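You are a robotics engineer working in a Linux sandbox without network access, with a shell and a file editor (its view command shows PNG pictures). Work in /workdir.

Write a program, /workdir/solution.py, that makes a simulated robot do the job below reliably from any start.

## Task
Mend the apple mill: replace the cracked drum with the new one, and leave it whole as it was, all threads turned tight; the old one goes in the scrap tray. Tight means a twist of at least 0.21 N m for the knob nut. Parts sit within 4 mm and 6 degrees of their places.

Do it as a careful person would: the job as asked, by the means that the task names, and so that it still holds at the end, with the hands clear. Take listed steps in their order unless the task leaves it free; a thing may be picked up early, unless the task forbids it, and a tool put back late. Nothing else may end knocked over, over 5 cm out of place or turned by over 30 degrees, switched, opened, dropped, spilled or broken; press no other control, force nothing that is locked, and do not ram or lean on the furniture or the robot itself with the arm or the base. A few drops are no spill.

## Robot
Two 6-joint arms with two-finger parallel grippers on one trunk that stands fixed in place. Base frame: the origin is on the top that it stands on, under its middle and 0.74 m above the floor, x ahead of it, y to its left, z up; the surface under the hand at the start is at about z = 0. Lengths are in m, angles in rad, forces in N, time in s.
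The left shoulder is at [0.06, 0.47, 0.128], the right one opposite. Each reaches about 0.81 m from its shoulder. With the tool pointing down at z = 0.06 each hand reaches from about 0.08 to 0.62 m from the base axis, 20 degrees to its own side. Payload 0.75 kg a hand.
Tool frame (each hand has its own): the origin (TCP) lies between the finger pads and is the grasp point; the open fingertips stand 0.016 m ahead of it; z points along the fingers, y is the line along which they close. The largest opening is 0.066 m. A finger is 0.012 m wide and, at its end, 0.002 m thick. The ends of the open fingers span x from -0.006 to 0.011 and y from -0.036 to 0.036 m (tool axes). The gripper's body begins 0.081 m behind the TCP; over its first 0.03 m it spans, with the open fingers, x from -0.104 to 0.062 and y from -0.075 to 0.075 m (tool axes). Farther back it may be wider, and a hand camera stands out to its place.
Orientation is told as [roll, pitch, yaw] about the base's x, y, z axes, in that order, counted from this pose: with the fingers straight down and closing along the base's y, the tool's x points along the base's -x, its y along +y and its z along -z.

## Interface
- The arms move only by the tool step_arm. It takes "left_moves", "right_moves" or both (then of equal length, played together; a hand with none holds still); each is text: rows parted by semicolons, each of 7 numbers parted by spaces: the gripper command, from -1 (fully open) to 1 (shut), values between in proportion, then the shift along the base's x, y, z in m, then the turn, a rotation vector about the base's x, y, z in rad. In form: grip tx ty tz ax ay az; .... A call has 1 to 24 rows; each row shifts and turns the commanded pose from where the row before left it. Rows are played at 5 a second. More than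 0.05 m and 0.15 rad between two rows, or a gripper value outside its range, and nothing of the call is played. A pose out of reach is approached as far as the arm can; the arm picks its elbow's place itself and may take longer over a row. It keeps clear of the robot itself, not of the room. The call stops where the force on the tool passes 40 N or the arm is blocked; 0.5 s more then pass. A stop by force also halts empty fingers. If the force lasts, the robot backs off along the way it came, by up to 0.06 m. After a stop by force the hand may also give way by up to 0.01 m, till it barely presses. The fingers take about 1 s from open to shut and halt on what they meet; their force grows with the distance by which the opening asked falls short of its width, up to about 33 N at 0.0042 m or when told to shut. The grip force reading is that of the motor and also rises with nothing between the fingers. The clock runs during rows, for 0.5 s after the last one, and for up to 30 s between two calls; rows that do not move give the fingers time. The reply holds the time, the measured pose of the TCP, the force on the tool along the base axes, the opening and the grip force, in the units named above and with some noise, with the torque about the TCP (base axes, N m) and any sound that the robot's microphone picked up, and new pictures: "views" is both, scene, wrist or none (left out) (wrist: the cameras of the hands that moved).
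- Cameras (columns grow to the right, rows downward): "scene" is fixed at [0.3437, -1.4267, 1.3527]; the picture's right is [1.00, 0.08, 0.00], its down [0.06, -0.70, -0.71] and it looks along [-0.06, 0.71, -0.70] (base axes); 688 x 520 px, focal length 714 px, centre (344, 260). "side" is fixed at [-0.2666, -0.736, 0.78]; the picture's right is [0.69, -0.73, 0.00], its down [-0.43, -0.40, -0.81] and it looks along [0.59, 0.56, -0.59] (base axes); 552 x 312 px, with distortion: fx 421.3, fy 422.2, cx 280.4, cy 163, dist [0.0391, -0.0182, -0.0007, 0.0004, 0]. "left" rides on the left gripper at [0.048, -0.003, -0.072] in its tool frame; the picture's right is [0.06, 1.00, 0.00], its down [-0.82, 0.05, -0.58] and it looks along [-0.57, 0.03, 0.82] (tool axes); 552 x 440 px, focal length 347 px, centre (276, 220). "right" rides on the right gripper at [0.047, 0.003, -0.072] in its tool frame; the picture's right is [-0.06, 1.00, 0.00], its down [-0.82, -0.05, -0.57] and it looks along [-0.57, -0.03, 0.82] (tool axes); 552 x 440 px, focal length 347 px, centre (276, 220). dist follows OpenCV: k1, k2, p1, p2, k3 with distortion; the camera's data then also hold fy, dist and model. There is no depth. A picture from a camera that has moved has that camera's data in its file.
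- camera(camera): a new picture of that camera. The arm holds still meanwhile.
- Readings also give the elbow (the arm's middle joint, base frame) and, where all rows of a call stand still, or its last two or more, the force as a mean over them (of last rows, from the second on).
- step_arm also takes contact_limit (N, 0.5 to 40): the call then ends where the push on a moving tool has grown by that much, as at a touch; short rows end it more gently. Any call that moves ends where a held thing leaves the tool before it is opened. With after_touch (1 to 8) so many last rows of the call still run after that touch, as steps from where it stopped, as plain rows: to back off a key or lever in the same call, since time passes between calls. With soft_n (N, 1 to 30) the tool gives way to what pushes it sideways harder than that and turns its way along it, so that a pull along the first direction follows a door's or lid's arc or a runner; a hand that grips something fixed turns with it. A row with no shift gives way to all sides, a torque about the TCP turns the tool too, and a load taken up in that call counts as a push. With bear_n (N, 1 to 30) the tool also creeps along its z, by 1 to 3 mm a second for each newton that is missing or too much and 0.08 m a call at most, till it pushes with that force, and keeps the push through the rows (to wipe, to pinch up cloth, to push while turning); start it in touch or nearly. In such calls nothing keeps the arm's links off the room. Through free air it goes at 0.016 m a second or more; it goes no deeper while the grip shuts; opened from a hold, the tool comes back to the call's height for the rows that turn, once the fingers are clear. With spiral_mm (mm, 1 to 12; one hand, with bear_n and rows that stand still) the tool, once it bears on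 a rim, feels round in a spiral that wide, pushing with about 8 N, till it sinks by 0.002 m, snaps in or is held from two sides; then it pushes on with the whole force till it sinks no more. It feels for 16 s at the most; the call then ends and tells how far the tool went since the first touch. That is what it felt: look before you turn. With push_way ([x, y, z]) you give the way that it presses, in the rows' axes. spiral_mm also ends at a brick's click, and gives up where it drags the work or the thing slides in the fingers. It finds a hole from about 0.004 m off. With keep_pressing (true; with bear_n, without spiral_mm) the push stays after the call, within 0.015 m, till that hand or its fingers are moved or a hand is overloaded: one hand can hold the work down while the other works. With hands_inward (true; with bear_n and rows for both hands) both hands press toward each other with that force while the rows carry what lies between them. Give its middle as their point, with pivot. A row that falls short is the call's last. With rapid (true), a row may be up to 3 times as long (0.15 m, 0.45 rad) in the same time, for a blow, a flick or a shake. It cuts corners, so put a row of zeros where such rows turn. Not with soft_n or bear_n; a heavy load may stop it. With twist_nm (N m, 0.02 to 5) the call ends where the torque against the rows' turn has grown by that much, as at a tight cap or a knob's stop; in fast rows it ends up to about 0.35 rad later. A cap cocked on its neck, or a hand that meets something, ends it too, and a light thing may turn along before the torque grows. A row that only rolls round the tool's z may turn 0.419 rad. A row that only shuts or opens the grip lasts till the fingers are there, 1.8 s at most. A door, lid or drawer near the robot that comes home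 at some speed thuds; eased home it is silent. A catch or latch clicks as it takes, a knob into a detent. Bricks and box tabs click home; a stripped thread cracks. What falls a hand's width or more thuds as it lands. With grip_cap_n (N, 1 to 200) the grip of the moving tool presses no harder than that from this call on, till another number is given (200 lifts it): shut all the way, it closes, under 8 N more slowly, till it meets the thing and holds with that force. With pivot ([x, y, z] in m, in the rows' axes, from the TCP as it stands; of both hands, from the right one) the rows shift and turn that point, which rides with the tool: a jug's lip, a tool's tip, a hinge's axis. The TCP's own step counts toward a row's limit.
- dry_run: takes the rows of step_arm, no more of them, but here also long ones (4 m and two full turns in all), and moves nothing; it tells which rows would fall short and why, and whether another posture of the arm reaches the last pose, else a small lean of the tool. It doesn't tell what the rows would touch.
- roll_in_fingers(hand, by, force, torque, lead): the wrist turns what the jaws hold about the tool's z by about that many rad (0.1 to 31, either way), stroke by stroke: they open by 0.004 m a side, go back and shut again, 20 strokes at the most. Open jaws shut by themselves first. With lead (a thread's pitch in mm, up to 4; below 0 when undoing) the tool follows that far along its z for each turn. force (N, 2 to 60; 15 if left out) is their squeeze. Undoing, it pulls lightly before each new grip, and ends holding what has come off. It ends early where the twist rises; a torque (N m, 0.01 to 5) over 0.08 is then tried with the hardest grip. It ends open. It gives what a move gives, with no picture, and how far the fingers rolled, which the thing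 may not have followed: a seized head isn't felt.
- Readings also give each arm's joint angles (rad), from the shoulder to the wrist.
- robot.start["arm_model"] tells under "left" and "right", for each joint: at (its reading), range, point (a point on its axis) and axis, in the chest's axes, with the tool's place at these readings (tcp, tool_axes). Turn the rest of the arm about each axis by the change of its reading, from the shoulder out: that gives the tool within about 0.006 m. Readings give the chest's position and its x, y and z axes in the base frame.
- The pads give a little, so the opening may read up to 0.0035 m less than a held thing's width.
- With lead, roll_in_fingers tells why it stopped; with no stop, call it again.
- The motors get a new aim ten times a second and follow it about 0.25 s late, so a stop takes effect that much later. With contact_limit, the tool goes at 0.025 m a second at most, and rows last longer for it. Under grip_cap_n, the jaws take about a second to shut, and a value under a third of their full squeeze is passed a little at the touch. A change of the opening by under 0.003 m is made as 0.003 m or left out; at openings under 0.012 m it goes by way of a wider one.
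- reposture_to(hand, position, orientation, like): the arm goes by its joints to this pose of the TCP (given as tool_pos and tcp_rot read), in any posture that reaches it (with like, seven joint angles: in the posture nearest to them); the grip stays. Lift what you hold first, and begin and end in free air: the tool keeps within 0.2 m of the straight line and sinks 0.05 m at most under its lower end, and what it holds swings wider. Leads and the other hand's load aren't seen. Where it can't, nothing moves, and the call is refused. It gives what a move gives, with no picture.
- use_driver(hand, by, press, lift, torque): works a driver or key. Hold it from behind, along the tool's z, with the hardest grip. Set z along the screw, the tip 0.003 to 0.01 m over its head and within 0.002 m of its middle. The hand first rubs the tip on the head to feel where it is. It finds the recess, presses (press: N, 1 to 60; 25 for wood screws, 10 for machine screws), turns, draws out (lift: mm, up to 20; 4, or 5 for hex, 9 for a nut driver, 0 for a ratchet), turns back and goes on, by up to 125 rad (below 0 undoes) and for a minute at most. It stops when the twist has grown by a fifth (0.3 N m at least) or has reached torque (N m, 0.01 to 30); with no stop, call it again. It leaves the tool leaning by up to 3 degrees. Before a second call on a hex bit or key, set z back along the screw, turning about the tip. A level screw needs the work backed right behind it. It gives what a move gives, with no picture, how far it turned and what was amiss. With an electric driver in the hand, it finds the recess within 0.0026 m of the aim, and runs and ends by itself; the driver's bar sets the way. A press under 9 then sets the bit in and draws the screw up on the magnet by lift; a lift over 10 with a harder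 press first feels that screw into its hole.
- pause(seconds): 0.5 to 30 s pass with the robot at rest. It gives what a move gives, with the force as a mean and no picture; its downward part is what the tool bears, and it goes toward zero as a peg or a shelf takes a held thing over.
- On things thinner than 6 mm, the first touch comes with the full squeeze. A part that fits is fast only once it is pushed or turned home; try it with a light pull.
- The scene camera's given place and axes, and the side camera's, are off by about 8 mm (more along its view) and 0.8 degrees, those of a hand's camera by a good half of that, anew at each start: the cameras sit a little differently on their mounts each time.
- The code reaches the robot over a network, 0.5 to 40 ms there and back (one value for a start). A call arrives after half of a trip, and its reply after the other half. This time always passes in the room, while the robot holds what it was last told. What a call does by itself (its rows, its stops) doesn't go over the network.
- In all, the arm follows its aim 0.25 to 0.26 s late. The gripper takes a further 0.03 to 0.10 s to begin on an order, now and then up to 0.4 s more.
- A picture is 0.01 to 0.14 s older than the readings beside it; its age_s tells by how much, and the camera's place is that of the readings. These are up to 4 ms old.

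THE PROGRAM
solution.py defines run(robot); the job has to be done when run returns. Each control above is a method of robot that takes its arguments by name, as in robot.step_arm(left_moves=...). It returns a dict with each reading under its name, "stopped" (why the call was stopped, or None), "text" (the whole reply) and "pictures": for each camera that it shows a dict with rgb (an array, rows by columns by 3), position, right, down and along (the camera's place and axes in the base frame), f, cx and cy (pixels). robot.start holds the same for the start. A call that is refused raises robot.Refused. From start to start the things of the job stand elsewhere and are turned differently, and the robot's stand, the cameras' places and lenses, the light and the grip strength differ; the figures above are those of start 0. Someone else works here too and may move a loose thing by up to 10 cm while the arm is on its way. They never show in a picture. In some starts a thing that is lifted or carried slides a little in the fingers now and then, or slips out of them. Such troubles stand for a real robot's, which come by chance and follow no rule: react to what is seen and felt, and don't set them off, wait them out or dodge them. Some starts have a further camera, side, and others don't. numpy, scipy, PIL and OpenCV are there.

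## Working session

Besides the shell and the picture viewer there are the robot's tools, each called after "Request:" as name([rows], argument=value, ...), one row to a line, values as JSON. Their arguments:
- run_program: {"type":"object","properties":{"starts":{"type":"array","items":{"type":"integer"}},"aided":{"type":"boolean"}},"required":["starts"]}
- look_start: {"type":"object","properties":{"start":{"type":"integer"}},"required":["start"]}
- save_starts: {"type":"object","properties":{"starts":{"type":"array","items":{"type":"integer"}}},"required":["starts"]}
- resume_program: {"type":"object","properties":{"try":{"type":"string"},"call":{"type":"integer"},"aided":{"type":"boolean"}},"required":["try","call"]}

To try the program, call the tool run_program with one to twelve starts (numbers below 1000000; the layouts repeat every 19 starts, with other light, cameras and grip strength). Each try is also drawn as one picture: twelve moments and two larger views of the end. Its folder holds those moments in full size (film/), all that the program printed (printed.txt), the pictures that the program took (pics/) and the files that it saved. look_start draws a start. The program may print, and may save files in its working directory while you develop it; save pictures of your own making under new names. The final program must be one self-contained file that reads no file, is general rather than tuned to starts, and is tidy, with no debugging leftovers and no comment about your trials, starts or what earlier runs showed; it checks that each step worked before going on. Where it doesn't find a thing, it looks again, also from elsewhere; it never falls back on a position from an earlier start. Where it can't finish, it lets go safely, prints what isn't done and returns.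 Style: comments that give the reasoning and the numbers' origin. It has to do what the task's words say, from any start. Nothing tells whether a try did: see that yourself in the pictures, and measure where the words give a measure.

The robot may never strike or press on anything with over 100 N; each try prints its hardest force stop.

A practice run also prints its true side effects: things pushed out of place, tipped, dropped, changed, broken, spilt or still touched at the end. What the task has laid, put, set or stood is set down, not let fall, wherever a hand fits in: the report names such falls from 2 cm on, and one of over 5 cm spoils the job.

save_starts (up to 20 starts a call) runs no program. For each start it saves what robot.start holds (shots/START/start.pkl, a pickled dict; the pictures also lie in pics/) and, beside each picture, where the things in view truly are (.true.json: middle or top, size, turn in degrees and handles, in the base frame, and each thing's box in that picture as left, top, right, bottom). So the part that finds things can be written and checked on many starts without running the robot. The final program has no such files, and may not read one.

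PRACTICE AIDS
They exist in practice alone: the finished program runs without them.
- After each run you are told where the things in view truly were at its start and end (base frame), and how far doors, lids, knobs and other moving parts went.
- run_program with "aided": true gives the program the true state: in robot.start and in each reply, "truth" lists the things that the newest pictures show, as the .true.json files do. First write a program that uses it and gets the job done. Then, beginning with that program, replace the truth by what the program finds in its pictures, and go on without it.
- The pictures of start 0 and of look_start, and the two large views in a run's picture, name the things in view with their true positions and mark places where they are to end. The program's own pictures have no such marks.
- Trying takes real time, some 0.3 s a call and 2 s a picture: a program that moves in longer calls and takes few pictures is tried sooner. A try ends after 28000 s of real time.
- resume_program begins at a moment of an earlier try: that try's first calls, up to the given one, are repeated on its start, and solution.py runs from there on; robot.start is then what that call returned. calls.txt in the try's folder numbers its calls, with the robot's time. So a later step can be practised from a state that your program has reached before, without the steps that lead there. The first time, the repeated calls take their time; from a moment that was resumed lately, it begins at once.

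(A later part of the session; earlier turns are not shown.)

View /workdir/v/b.png

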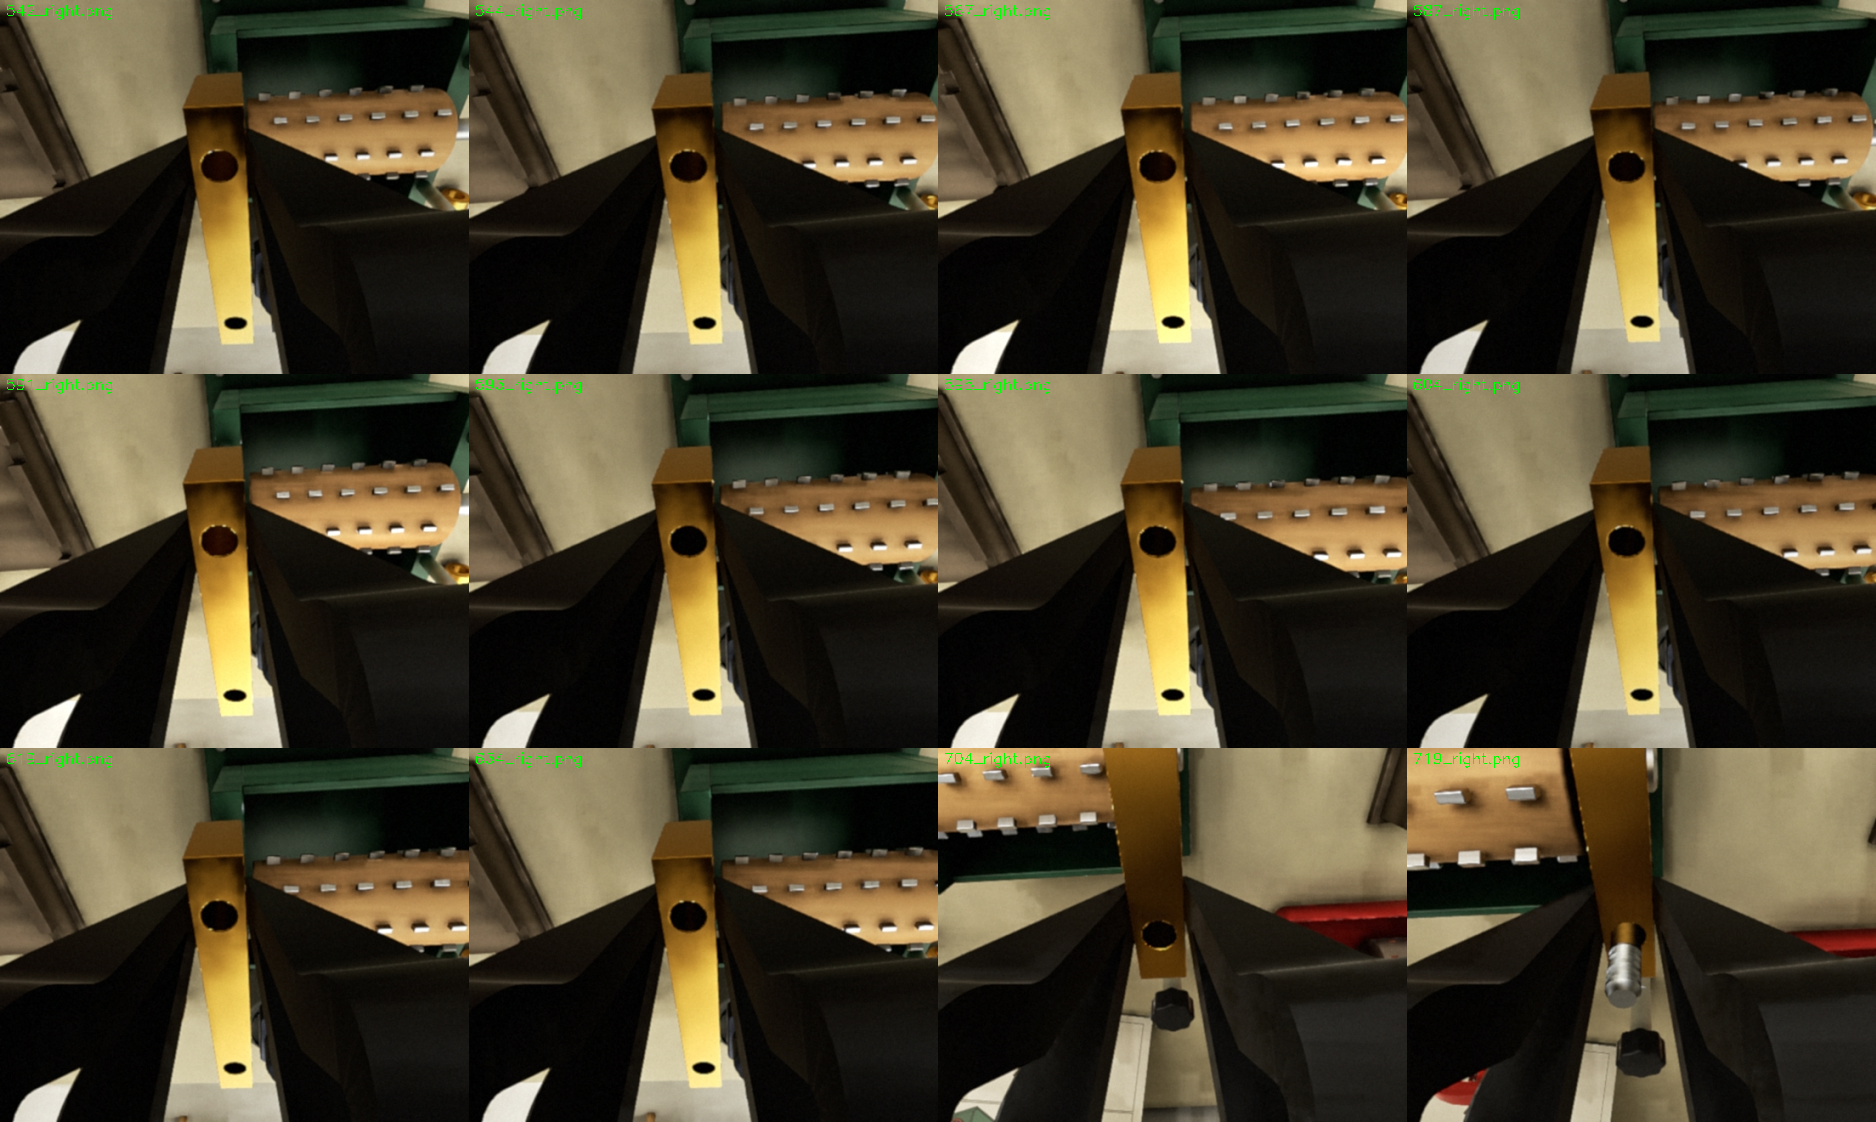

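View /workdir/v/a.png

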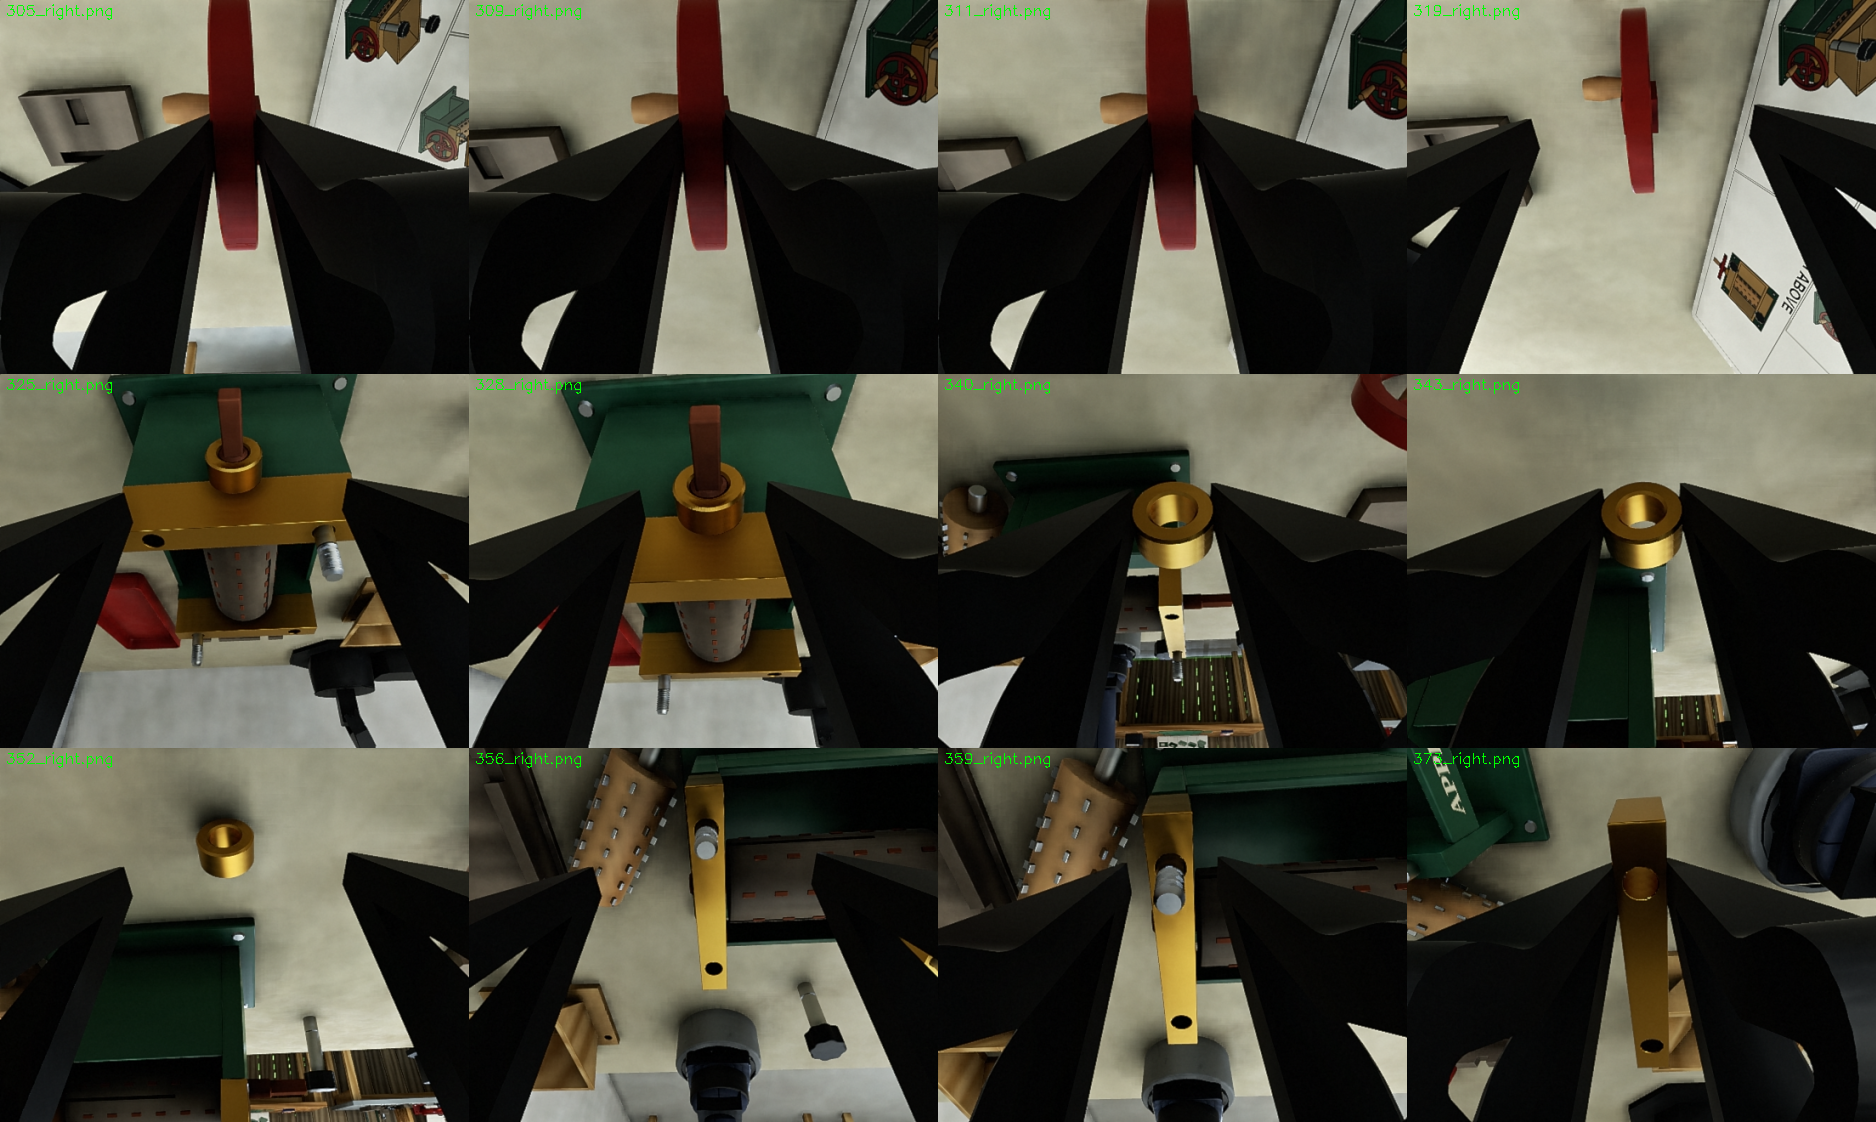

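```bash
cd /workdir && ls && cmp solution.py solution_059.py && echo same && wc -l src/*.py && cat mk.sh | head -40
```

```text
__pycache__
an.py
ba0.py
c1.py
c2.py
c3.py
ck.py
dbg.py
dev_arm.py
dev_arm2.py
dev_cal.py
dev_col.py
dev_dims.py
dev_finger.py
dev_id.py
dev_id2.py
dev_model.py
dev_sv.py
dev_top.py
dims0.pkl
dims1.pkl
dr.py
e1.py
e10.py
e11.py
e2.py
e3.py
e4.py
e5.py
e6.py
e7.py
e8.py
e9.py
ed.py
ends.py
exp1.py
exp10.py
exp11.py
exp12.py
exp13.py
exp14.py
exp15.py
exp16.py
exp17.py
exp18.py
exp19.py
exp2.py
exp20.py
exp21.py
exp22.py
exp23.py
exp24.py
exp3.py
exp4.py
exp5.py
exp6.py
exp7.py
exp8.py
exp9.py
exp_fine.py
exp_id.py
f0.txt
f1.txt
f2.txt
fake.py
fw.py
harness.py
lf.py
lf2.py
lf3.py
lg.sh
lib.py
m1.py
m2.py
m3.py
m4.py
m5.py
m6.py
m7.py
m8.py
m9.py
meas.py
mk.sh
mk21.py
mk24.py
mont.py
mov.py
moved.py
mv.py
n1.py
n2.py
n3.py
n4.pkl
n4.py
n5.py
n6.py
nz.py
o1.txt
o2.txt
old_e_bench.py
p1.py
pics
plot.py
pv.py
q2.py
refit.py
runs
searches.pkl
shots
slides.py
slot.py
solution.py
solution_042.py
solution_048.py
solution_059.py
src
src_042
src_043
src_048
src_055
src_059
src_ctx10
src_ctx3
src_ctx4
src_ctx5
src_ctx6
src_ctx8a
src_ctx9
start0
steps.py
t.py
t1.py
t10.py
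t11.py
t12.py
t13.py
t14.py
t2.py
t3.py
t4.py
t5.py
t6.py
t7.py
t8.py
t9.py
t_flip.py
t_mill.py
t_survey.py
thr.py
thr2.py
top.py
tr.py
tv.py
v
w1.py
same
   252 src/a_geom.py
   385 src/b_see.py
   221 src/c_parts.py
   325 src/d_arm.py
   387 src/e_bench.py
   325 src/f_watch.py
   397 src/g_work.py
  2292 total
#!/bin/sh
# mk.sh [experiment.py [checkpoint.pkl]] -> solution.py   (no args: the final file)
if [ -z "$1" ]; then cat src/*.py > solution.py; else
cat src/*.py harness.py > solution.py
if [ -n "$2" ]; then python3 -c "
import sys,zlib,base64
f=sys.argv[1]; print('STATE=%r\nSTATE_N=%s'%(base64.b64encode(zlib.compress(open(f,'rb').read())).decode(),f[:-4].split('_')[-1]))" $2 >> solution.py; else echo "STATE=None" >> solution.py; fi
cat $1 >> solution.py; fi
python3 -m py_compile solution.py
```

```bash
cd /workdir && cat src/g_work.py
```

```text
# ------------------------------------------------------------------ handling

PITCH = 1.25          # of the studs' thread, by how far a nut rises in a turn
THREAD = 8.0          # how far a nut rises before it is free
STROKE = 2.75         # the wrist rolls so far to either side: seven of the head's eight lobes in all
# The task asks for 0.21 N m.  The reading holds up to 0.1 N m of the wrist's own friction, and the
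# lobes begin to slip in the fingers from about 0.4 N m on.
TIGHT = 0.42
# Where a part is tried next if it does not go in: the same spot once more, then round about it.
FEELING = [(0, 0)] * 2 + [(size * np.cos(angle), size * np.sin(angle)) for size in (1.0, 1.9)
                          for angle in np.array([0, 180, 90, 270, 45, 225, 135, 315]) * DEG]


class Mechanic(Watcher):
    """Takes parts out of their places and puts them into others."""

    # -- taking

    def pick(self, thing, move):
        arm, grasp, thing.grasp = move.arm, move.grasp, move.grasp
        thing.tried.append(grasp)
        self.travel(arm, arm.within_reach(thing.pose @ grasp.tool @ pose(-HOVER * Z)))
        self.watch(arm, thing)
        arm.open_to(grasp.opening)
        arm.slide(arm.within_reach(thing.pose @ grasp.tool @ pose(-16 * Z)), 7)
        self.watch(arm, thing)
        if thing in self.nuts and thing.place:
            self.unscrew(arm, thing)
        else:
            tool = thing.pose @ grasp.tool
            arm.slide(tool, 4)
            arm.settle(tool, tool[:3, 2], 0.7)
            # The pads centre the part between them; the rest of the hand's miss stays.
            miss = (inv(arm.tool) @ tool)[:3, 3] * (1, 0, 1)
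            self.close_on(arm, thing)
            self.hold(arm, thing, pose(miss) @ inv(grasp.tool))
        self.withdraw(arm)

    @staticmethod
    def close_on(arm, thing, force=200):
        arm.open_to(0, grip_cap_n=force)
        if abs(arm.opening - thing.grasp.width) > 2.5 + 0.04 * thing.grasp.width:
            found, thing.sure = arm.opening, False
            arm.open_to(thing.grasp.opening)
            raise Trouble(f"the fingers closed to {found:.0f} mm, which is not the {thing.name}'s width")

    @staticmethod
    def hold(arm, thing, gripped):
        arm.held, thing.holder, thing.pose, thing.gripped = thing, arm, gripped, gripped

    def withdraw(self, arm):
        """Draws the held part straight out of its place, or lifts it off the table.  One that
        jams is let go, so that it can settle and be taken anew."""
        thing, place = arm.held, arm.held.place
        if place is None:
            return arm.slide(arm.within_reach(shifted(arm.tool, 20 * Z)), 4, free=False)

        def left():
            return place.depth + (thing.where - place.seat)[:3, 3] @ place.inward

        # Each mm that the hand stays behind its aim pulls with 3 N more.
        for beyond in (7, 12):
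            with suppress(Stopped):
                arm.slide(arm.within_reach(shifted(arm.tool, -max(left() + beyond, 0) * place.inward)), 4, free=False)
            if left() < -1:
                # Heights may be 4 mm off, so it is taken well clear before it goes sideways.
                thing.place = None
                return arm.slide(arm.within_reach(shifted(arm.tool, -10 * place.inward)), 4, free=False)
        self.let_go(arm)
        thing.sure = False
        raise Trouble(f"the {thing.name} does not come free")

    def rake(self, thing):
        arm, tool, way = self.raking(thing)
        self.travel(arm, tool @ pose(-HOVER * Z))
        planned = thing.pose
        self.watch(arm, thing)
        tool, thing.lost = shifted(tool, (thing.pose - planned)[:3, 3]), True
        arm.open_to(0)
        arm.slide(shifted(tool, 8 * Z), 6)
        for goal in (tool, shifted(tool, RAKE * way)):
            arm.slide(goal, 3, free=False)

    # -- putting

    def put(self, thing, move):
        arm, place = move.arm, move.place
        thing.pose, thing.gripped = thing.pose @ inv(move.twin), thing.gripped @ inv(move.twin)
        planned, first = thing.pose, place.origin @ move.local

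        def goal(back=0.0, aside=0.0):
            where = place.origin @ move.local
            return pose(where[:3, 3] + aside - back * place.inward, (where if place.turning else first)[:3, :3])

        if place.host is None:
            thing.spot = first
            self.travel(arm, arm.within_reach(goal(CROSSING) @ inv(thing.pose)))
            self.watch_table(arm, first)
        self.travel(arm, arm.within_reach(goal(place.depth + 25) @ inv(thing.pose)))
        self.watch(arm, place.host)
        if planned[2, :3] @ thing.pose[2, :3] < np.cos(10 * DEG) or np.isinf(place.effort(arm, goal() @ inv(thing.pose))):
            raise Trouble(f"the {thing.name} has shifted in the fingers")
        if thing in self.nuts and place.host:
            self.start_thread(arm, place, goal)
            self.screw(arm, thing)
        else:
            (self.set_down if place.tip is None else self.insert)(arm, place, goal)
            self.let_go(arm)
        self.back_off(arm)
        self.check(arm, thing, place)

    def line_up(self, arm, place, goal, back, aside):
        """Holds the part's tip before its seat until a look finds it there."""
        thing = arm.held

        def tool():
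            return arm.within_reach(goal(back, aside) @ inv(thing.pose))

        for _ in range(3):
            if apart(tool(), arm.tool)[0] > 5:
                arm.slide(tool(), 4)
            arm.settle(tool(), place.inward, 0.35, apply(thing.pose, place.tip))
            self.watch(arm, place.host)
            miss = apply(thing.where - goal(back, aside), place.tip)
            if np.linalg.norm(np.cross(miss, place.inward)) < 0.5 and apart(tool(), arm.tool)[1] < 1.5:
                break
        thing.place = place

    def set_down(self, arm, place, goal):
        """Lowers the held part until the hand stays behind its aim.  Heights are known to a few mm, so
        a hand that still follows 12 mm lower has a part that swivels in its fingers, and goes no farther."""
        thing = arm.held
        thing.place = place if place.host else None
        arm.slide(goal(10) @ inv(thing.pose), 4)
        if thing is self.wheel:
            # It stands on a narrow rim and tips from 5 degrees on.
            self.watch(arm, place.host)
            arm.settle(goal(10) @ inv(thing.pose), place.inward, 2)
        aside = np.zeros(3)
        for back in range(4, -13, -4):
            tool = goal(back, aside) @ inv(thing.pose)
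            arm.slide(tool, 2, free=False)
            if (tool - arm.tool)[:3, 3] @ place.inward > 3:
                return
            if self.in_mill(thing):
                # The bearings guide the drum across its axle; along it, each step makes up for the hand's drift.
                aside = (tool - arm.tool)[:3, 3] * Y

    def insert(self, arm, place, goal):
        """Pushes the held part home in short steps with a look after each: a part that catches
        gives way in the fingers long before the soft arm feels it."""
        thing, level = arm.held, place.depth
        # From so close a height may seem 4 mm too great, and nothing catches a lowered part under 8 mm.
        home = 2.2 if place.host is self.new_drum else 5.5
        for aside in FEELING @ np.linalg.svd([place.inward])[2][1:]:
            if level > place.depth - 3:
                self.line_up(arm, place, goal, place.depth + 4, aside)
            else:
                arm.slide(goal(level + 4, aside) @ inv(thing.pose), 2, free=False)
            for back in (*np.arange(level - 6, 3, -9), -place.push):
                arm.slide(goal(back, aside) @ inv(thing.pose), 2, free=False)
                self.watch(arm, place.host)
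                level = apply(goal() - thing.where, place.tip) @ place.inward
                # A part that meets the axle's end pushes the drum before it, and so gets on without getting in.
                if level > min(max(back + 3.5, home), place.depth - 2):
                    break
            else:
                return
            level = min(level, place.depth)
        # It may not sit in the fingers as it seems to, so it is looked at afresh and gripped anew.
        thing.sure, thing.lost = False, True
        raise Trouble(f"the {thing.name} does not go in")

    @staticmethod
    def let_go(arm):
        thing = arm.held
        thing.pose, thing.holder, arm.held = thing.where, None, None
        # Easing the push first keeps the hand from springing at the part as it opens.
        arm.follow([arm.q], 2, free=False)
        arm.open_to(thing.grasp.opening)

    @staticmethod
    def back_off(arm):
        arm.slide(arm.within_reach(arm.tool @ pose(-HOVER * Z)), 7)
        arm.open_to(WIDEST)

    def check(self, arm, thing, place):
        """Sees that a part has stayed where it was put.  If it does not seem so, a look from
        elsewhere is to decide.  A nut that was felt to come tight need not show."""
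        left = thing.pose, thing.place
        if not self.sees(arm, thing):
            thing.sure = thing.tight
        elif place.host and not self.has_arrived(thing, place):
            (thing.pose, thing.place), thing.sure = left, False
        elif thing.kind.telltale:
            # Which way round the new drum lies is seen to once more before the caps shut it in.
            thing.sure = False

    # -- the knob nuts

    @staticmethod
    def roll(arm, angle, lead=0.0, step=0.39, **options):
        """Rolls the wrist, clockwise from above, and goes down by `lead` mm a turn."""
        change = arm.joints_for(shifted(arm.tool, -lead * angle / (2 * np.pi) * Z)) - arm.joints_for(arm.tool)
        change[5] = -arm.side * angle
        arm.play([arm.aim + change * share for share in np.linspace(0, 1, 1 + int(np.ceil(abs(angle) / step)))[1:]], **options)

    def grip_nut(self, arm, nut, rise, roll, force=200):
        """Winds the open fingers back to `roll` and shuts them on a nut that stands `rise` above its seat.
        The height is reckoned and not taken from the hand, which would creep down on the hopper."""
        nut.pose, nut.sure, nut.tight = shifted(nut.place.seat, rise * Z), False, False
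        self.roll(arm, roll + arm.side * arm.aim[5])
        tool = above(nut.pose[:3, 3] + NUT_GRIP * Z)
        tool = tool @ turned(Z, (roll + arm.side * arm.joints_for(tool)[5]) / DEG)
        if apart(tool, arm.tool)[0] > 6:
            arm.slide(tool, 4)
        arm.settle(tool, -Z, 1.2, tries=3)
        self.close_on(arm, nut, force)

    @staticmethod
    def comes_off(arm):
        """A light pull: 6 mm of aim are about 20 N.  A free nut follows by half of that at least, the
        rest being the arm's friction; one in its thread hardly gives, and the hand goes back."""
        aim, height = arm.aim, arm.tool[2, 3]
        arm.slide(shifted(arm.tool, 6 * Z), 4, free=False)
        if arm.tool[2, 3] - height > 1.5:
            return True
        arm.play([aim])
        return False

    def unscrew(self, arm, nut):
        rise = float(np.clip((nut.pose - nut.place.seat)[2, 3], 0, THREAD))
        for _ in range(14):
            self.grip_nut(arm, nut, rise, STROKE)
            self.roll(arm, -2 * STROKE, PITCH)
            rise = min(rise + PITCH * STROKE / np.pi, THREAD)
            if self.comes_off(arm):
                return self.hold(arm, nut, inv(nut.grasp.tool))
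            arm.open_to(42)
        raise Trouble("a knob nut does not come off")

    def start_thread(self, arm, place, goal):
        """Sets the held nut on its stud and turns it until it holds against a pull."""
        nut = arm.held
        self.roll(arm, -STROKE + arm.side * arm.aim[5])
        for aside in FEELING[:10] @ np.eye(3)[:2]:
            yaw = turned(Z, yaw_of(nut.where) / DEG)
            self.line_up(arm, place, lambda *where: goal(*where) @ yaw, place.depth + 5, aside)
            tool = arm.within_reach(goal(THREAD - 2.5, aside) @ yaw @ inv(nut.pose))
            arm.slide(tool, 2, free=False)
            # With its foot on the stud, a nut that sits askew swivels straight in the fingers.
            arm.slide(nudged(tool, np.r_[(goal(0, aside) - tool)[:2, 3], 0, swing(tool[:3, 2], -Z)]), 2, free=False)
            self.roll(arm, 2 * STROKE, PITCH)
            if not self.comes_off(arm):
                return self.let_go(arm)
            self.roll(arm, -2 * STROKE)
        raise Trouble("a knob nut does not take the thread")

    def screw(self, arm, nut):
        """Runs a nut down with a light grip until it bears, then tightens it with the full one."""
        rise = THREAD - PITCH * STROKE / np.pi
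        for _ in range(12):
            self.grip_nut(arm, nut, rise, -STROKE, 15)
            try:
                self.roll(arm, 2 * STROKE, PITCH, 0.39 if rise > 2.5 else 0.23, twist_nm=0.15)
            except Stopped:
                arm.open_to(42)
                self.tighten(arm, nut, rise)
            arm.open_to(42)
            if nut.tight:
                return
            rise = max(rise - PITCH * STROKE / np.pi, 0)
        raise Trouble("a knob nut does not come tight")

    def tighten(self, arm, nut, rise):
        """The wrist's motor gives 9 N m for each rad that it is kept from its aim, so steps of
        0.012 rad raise the twist by 0.1 N m at most."""
        self.grip_nut(arm, nut, rise, 0)
        for _ in range(60):
            self.roll(arm, 0.012 if arm.torque[2] > 0.12 else 0.03)
            if arm.torque[2] > TIGHT:
                nut.pose, nut.tight = nut.place.seat, True
                return self.roll(arm, -0.03)

    # -- whole moves

    def has_arrived(self, thing, place):
        if thing.holder or thing.place is not (place if place.host else None):
            return False
        if place.host is None:
            # A part that has fallen may lie in the way of the next one, even if it stands upright.
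            near = thing.spot is not None and apart(thing.pose, thing.spot)[0] < 25
            return near and np.linalg.norm(thing.kind.tilt(thing.pose, -Z)) < 10 * DEG
        # The caps come down 2.7 mm beside the drum's ends, and have 0.8 mm of play on their studs.
        if thing is self.new_drum and abs(thing.pose[1, 3]) > 1.9:
            return False
        return not self.in_mill(thing) or self.is_home(thing) and (thing.tight or thing not in self.nuts)

    def clear_hands(self):
        """Gets the hands out of whatever a move that failed has left them in."""
        for arm in self.arms:
            if arm.has_dropped():
                arm.held.lost = True
                self.let_go(arm)
            elif arm.held and arm.held.place:
                self.withdraw(arm)
            elif not arm.held and arm.grip == 1:
                arm.open_to(arm.opening + 12)
            if not arm.held and arm.grip > -1:
                self.back_off(arm)

    def unblock(self, thing, by, waiting):
        """Takes away the part that is in the way, or else drags the blocked one into the open."""
        thing.sure = False
        if by and by not in waiting:
            self.bring(by, TABLE_TOP, (*waiting, thing))
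        elif not self.in_mill(thing):
            self.rake(thing)

    def bring(self, thing, place, waiting=()):
        """Gets a part from wherever it is to a place.  After a trouble it begins again from what it then sees.
        `waiting` are the parts in whose way this one lies."""
        suspects = []
        if place.host and place not in thing.places:
            thing.places.append(place)
        for _ in range(20):
            if self.patience <= 0:
                break
            try:
                self.clear_hands()
                for needed in (place.host, thing):
                    if needed and not needed.holder and (needed.lost or not needed.sure):
                        self.make_sure(needed)
                while suspects:
                    with suppress(Trouble):
                        self.make_sure(suspects.pop())
                if self.has_arrived(thing, place):
                    return thing.tried.clear()
                if not thing.holder:
                    self.pick(thing, self.plan(thing, place))
                self.put(thing, self.plan(thing, place))
            except Trouble as trouble:
                print(f"Trying again: {trouble}.")
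                self.patience -= 1
                if isinstance(trouble, Blocked):
                    with suppress(Trouble):
                        self.unblock(thing, trouble.by, waiting)
                # What stopped a hand may be a thing that someone has moved; a part that fell or was dragged may have hit one.
                if isinstance(trouble, (Stopped, Blocked)) or any(arm.has_dropped() for arm in self.arms):
                    suspects = [other for other in self.near_hands() if other is not thing]
        raise Trouble(f"the {thing.name} could not be put in its place")

    def steps(self):
        """The leaflet's order backwards, and then forwards with the new drum."""
        return [*((part, TABLE_TOP) for part in (*self.nuts, self.hopper, self.wheel, self.ring, *self.caps)),
                (self.old_drum, self.scrap), (self.new_drum, self.old_drum.place),
                *((cap, cap.place) for cap in self.caps),
                *((part, replace(part.place, host=self.new_drum)) for part in (self.ring, self.wheel)),
                *((part, part.place) for part in (self.hopper, *self.nuts))]

    def stand_clear(self):
        """Sets down anything that is still held, at worst just where the hand is, and takes the hands away."""
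        with suppress(Trouble):
            self.clear_hands()
        for arm in self.arms:
            with suppress(Trouble):
                if arm.held:
                    self.put(arm.held, self.plan(arm.held, TABLE_TOP))
            with suppress(Trouble):
                if arm.held:
                    arm.follow(arm.line(shifted(arm.tool, -(lowest_point(arm, arm.tool) + 5) * Z)), 4, free=False, contact_limit=15)
            with suppress(Trouble):
                if arm.held:
                    self.let_go(arm)
                self.clear_hands()
                self.rest(arm)


def run(robot):
    mechanic = Mechanic(robot)
    steps = mechanic.steps()
    try:
        mechanic.survey()
        while steps:
            mechanic.bring(*steps[0])
            del steps[0]
        # The cracked drum is the one thing that has lain loose since it was put in its place.
        steps, mechanic.old_drum.sure = [(mechanic.old_drum, mechanic.scrap)], False
        mechanic.bring(*steps[0])
        print("The mill is mended, and the cracked drum lies in the scrap tray.")
    except Trouble as trouble:
        print(f"Giving up: {trouble}.  Not done:")
        for thing, place in steps:
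            print(f"  the {thing.name} to the {place.host.name if place.host else 'table'}")
    mechanic.stand_clear()
```

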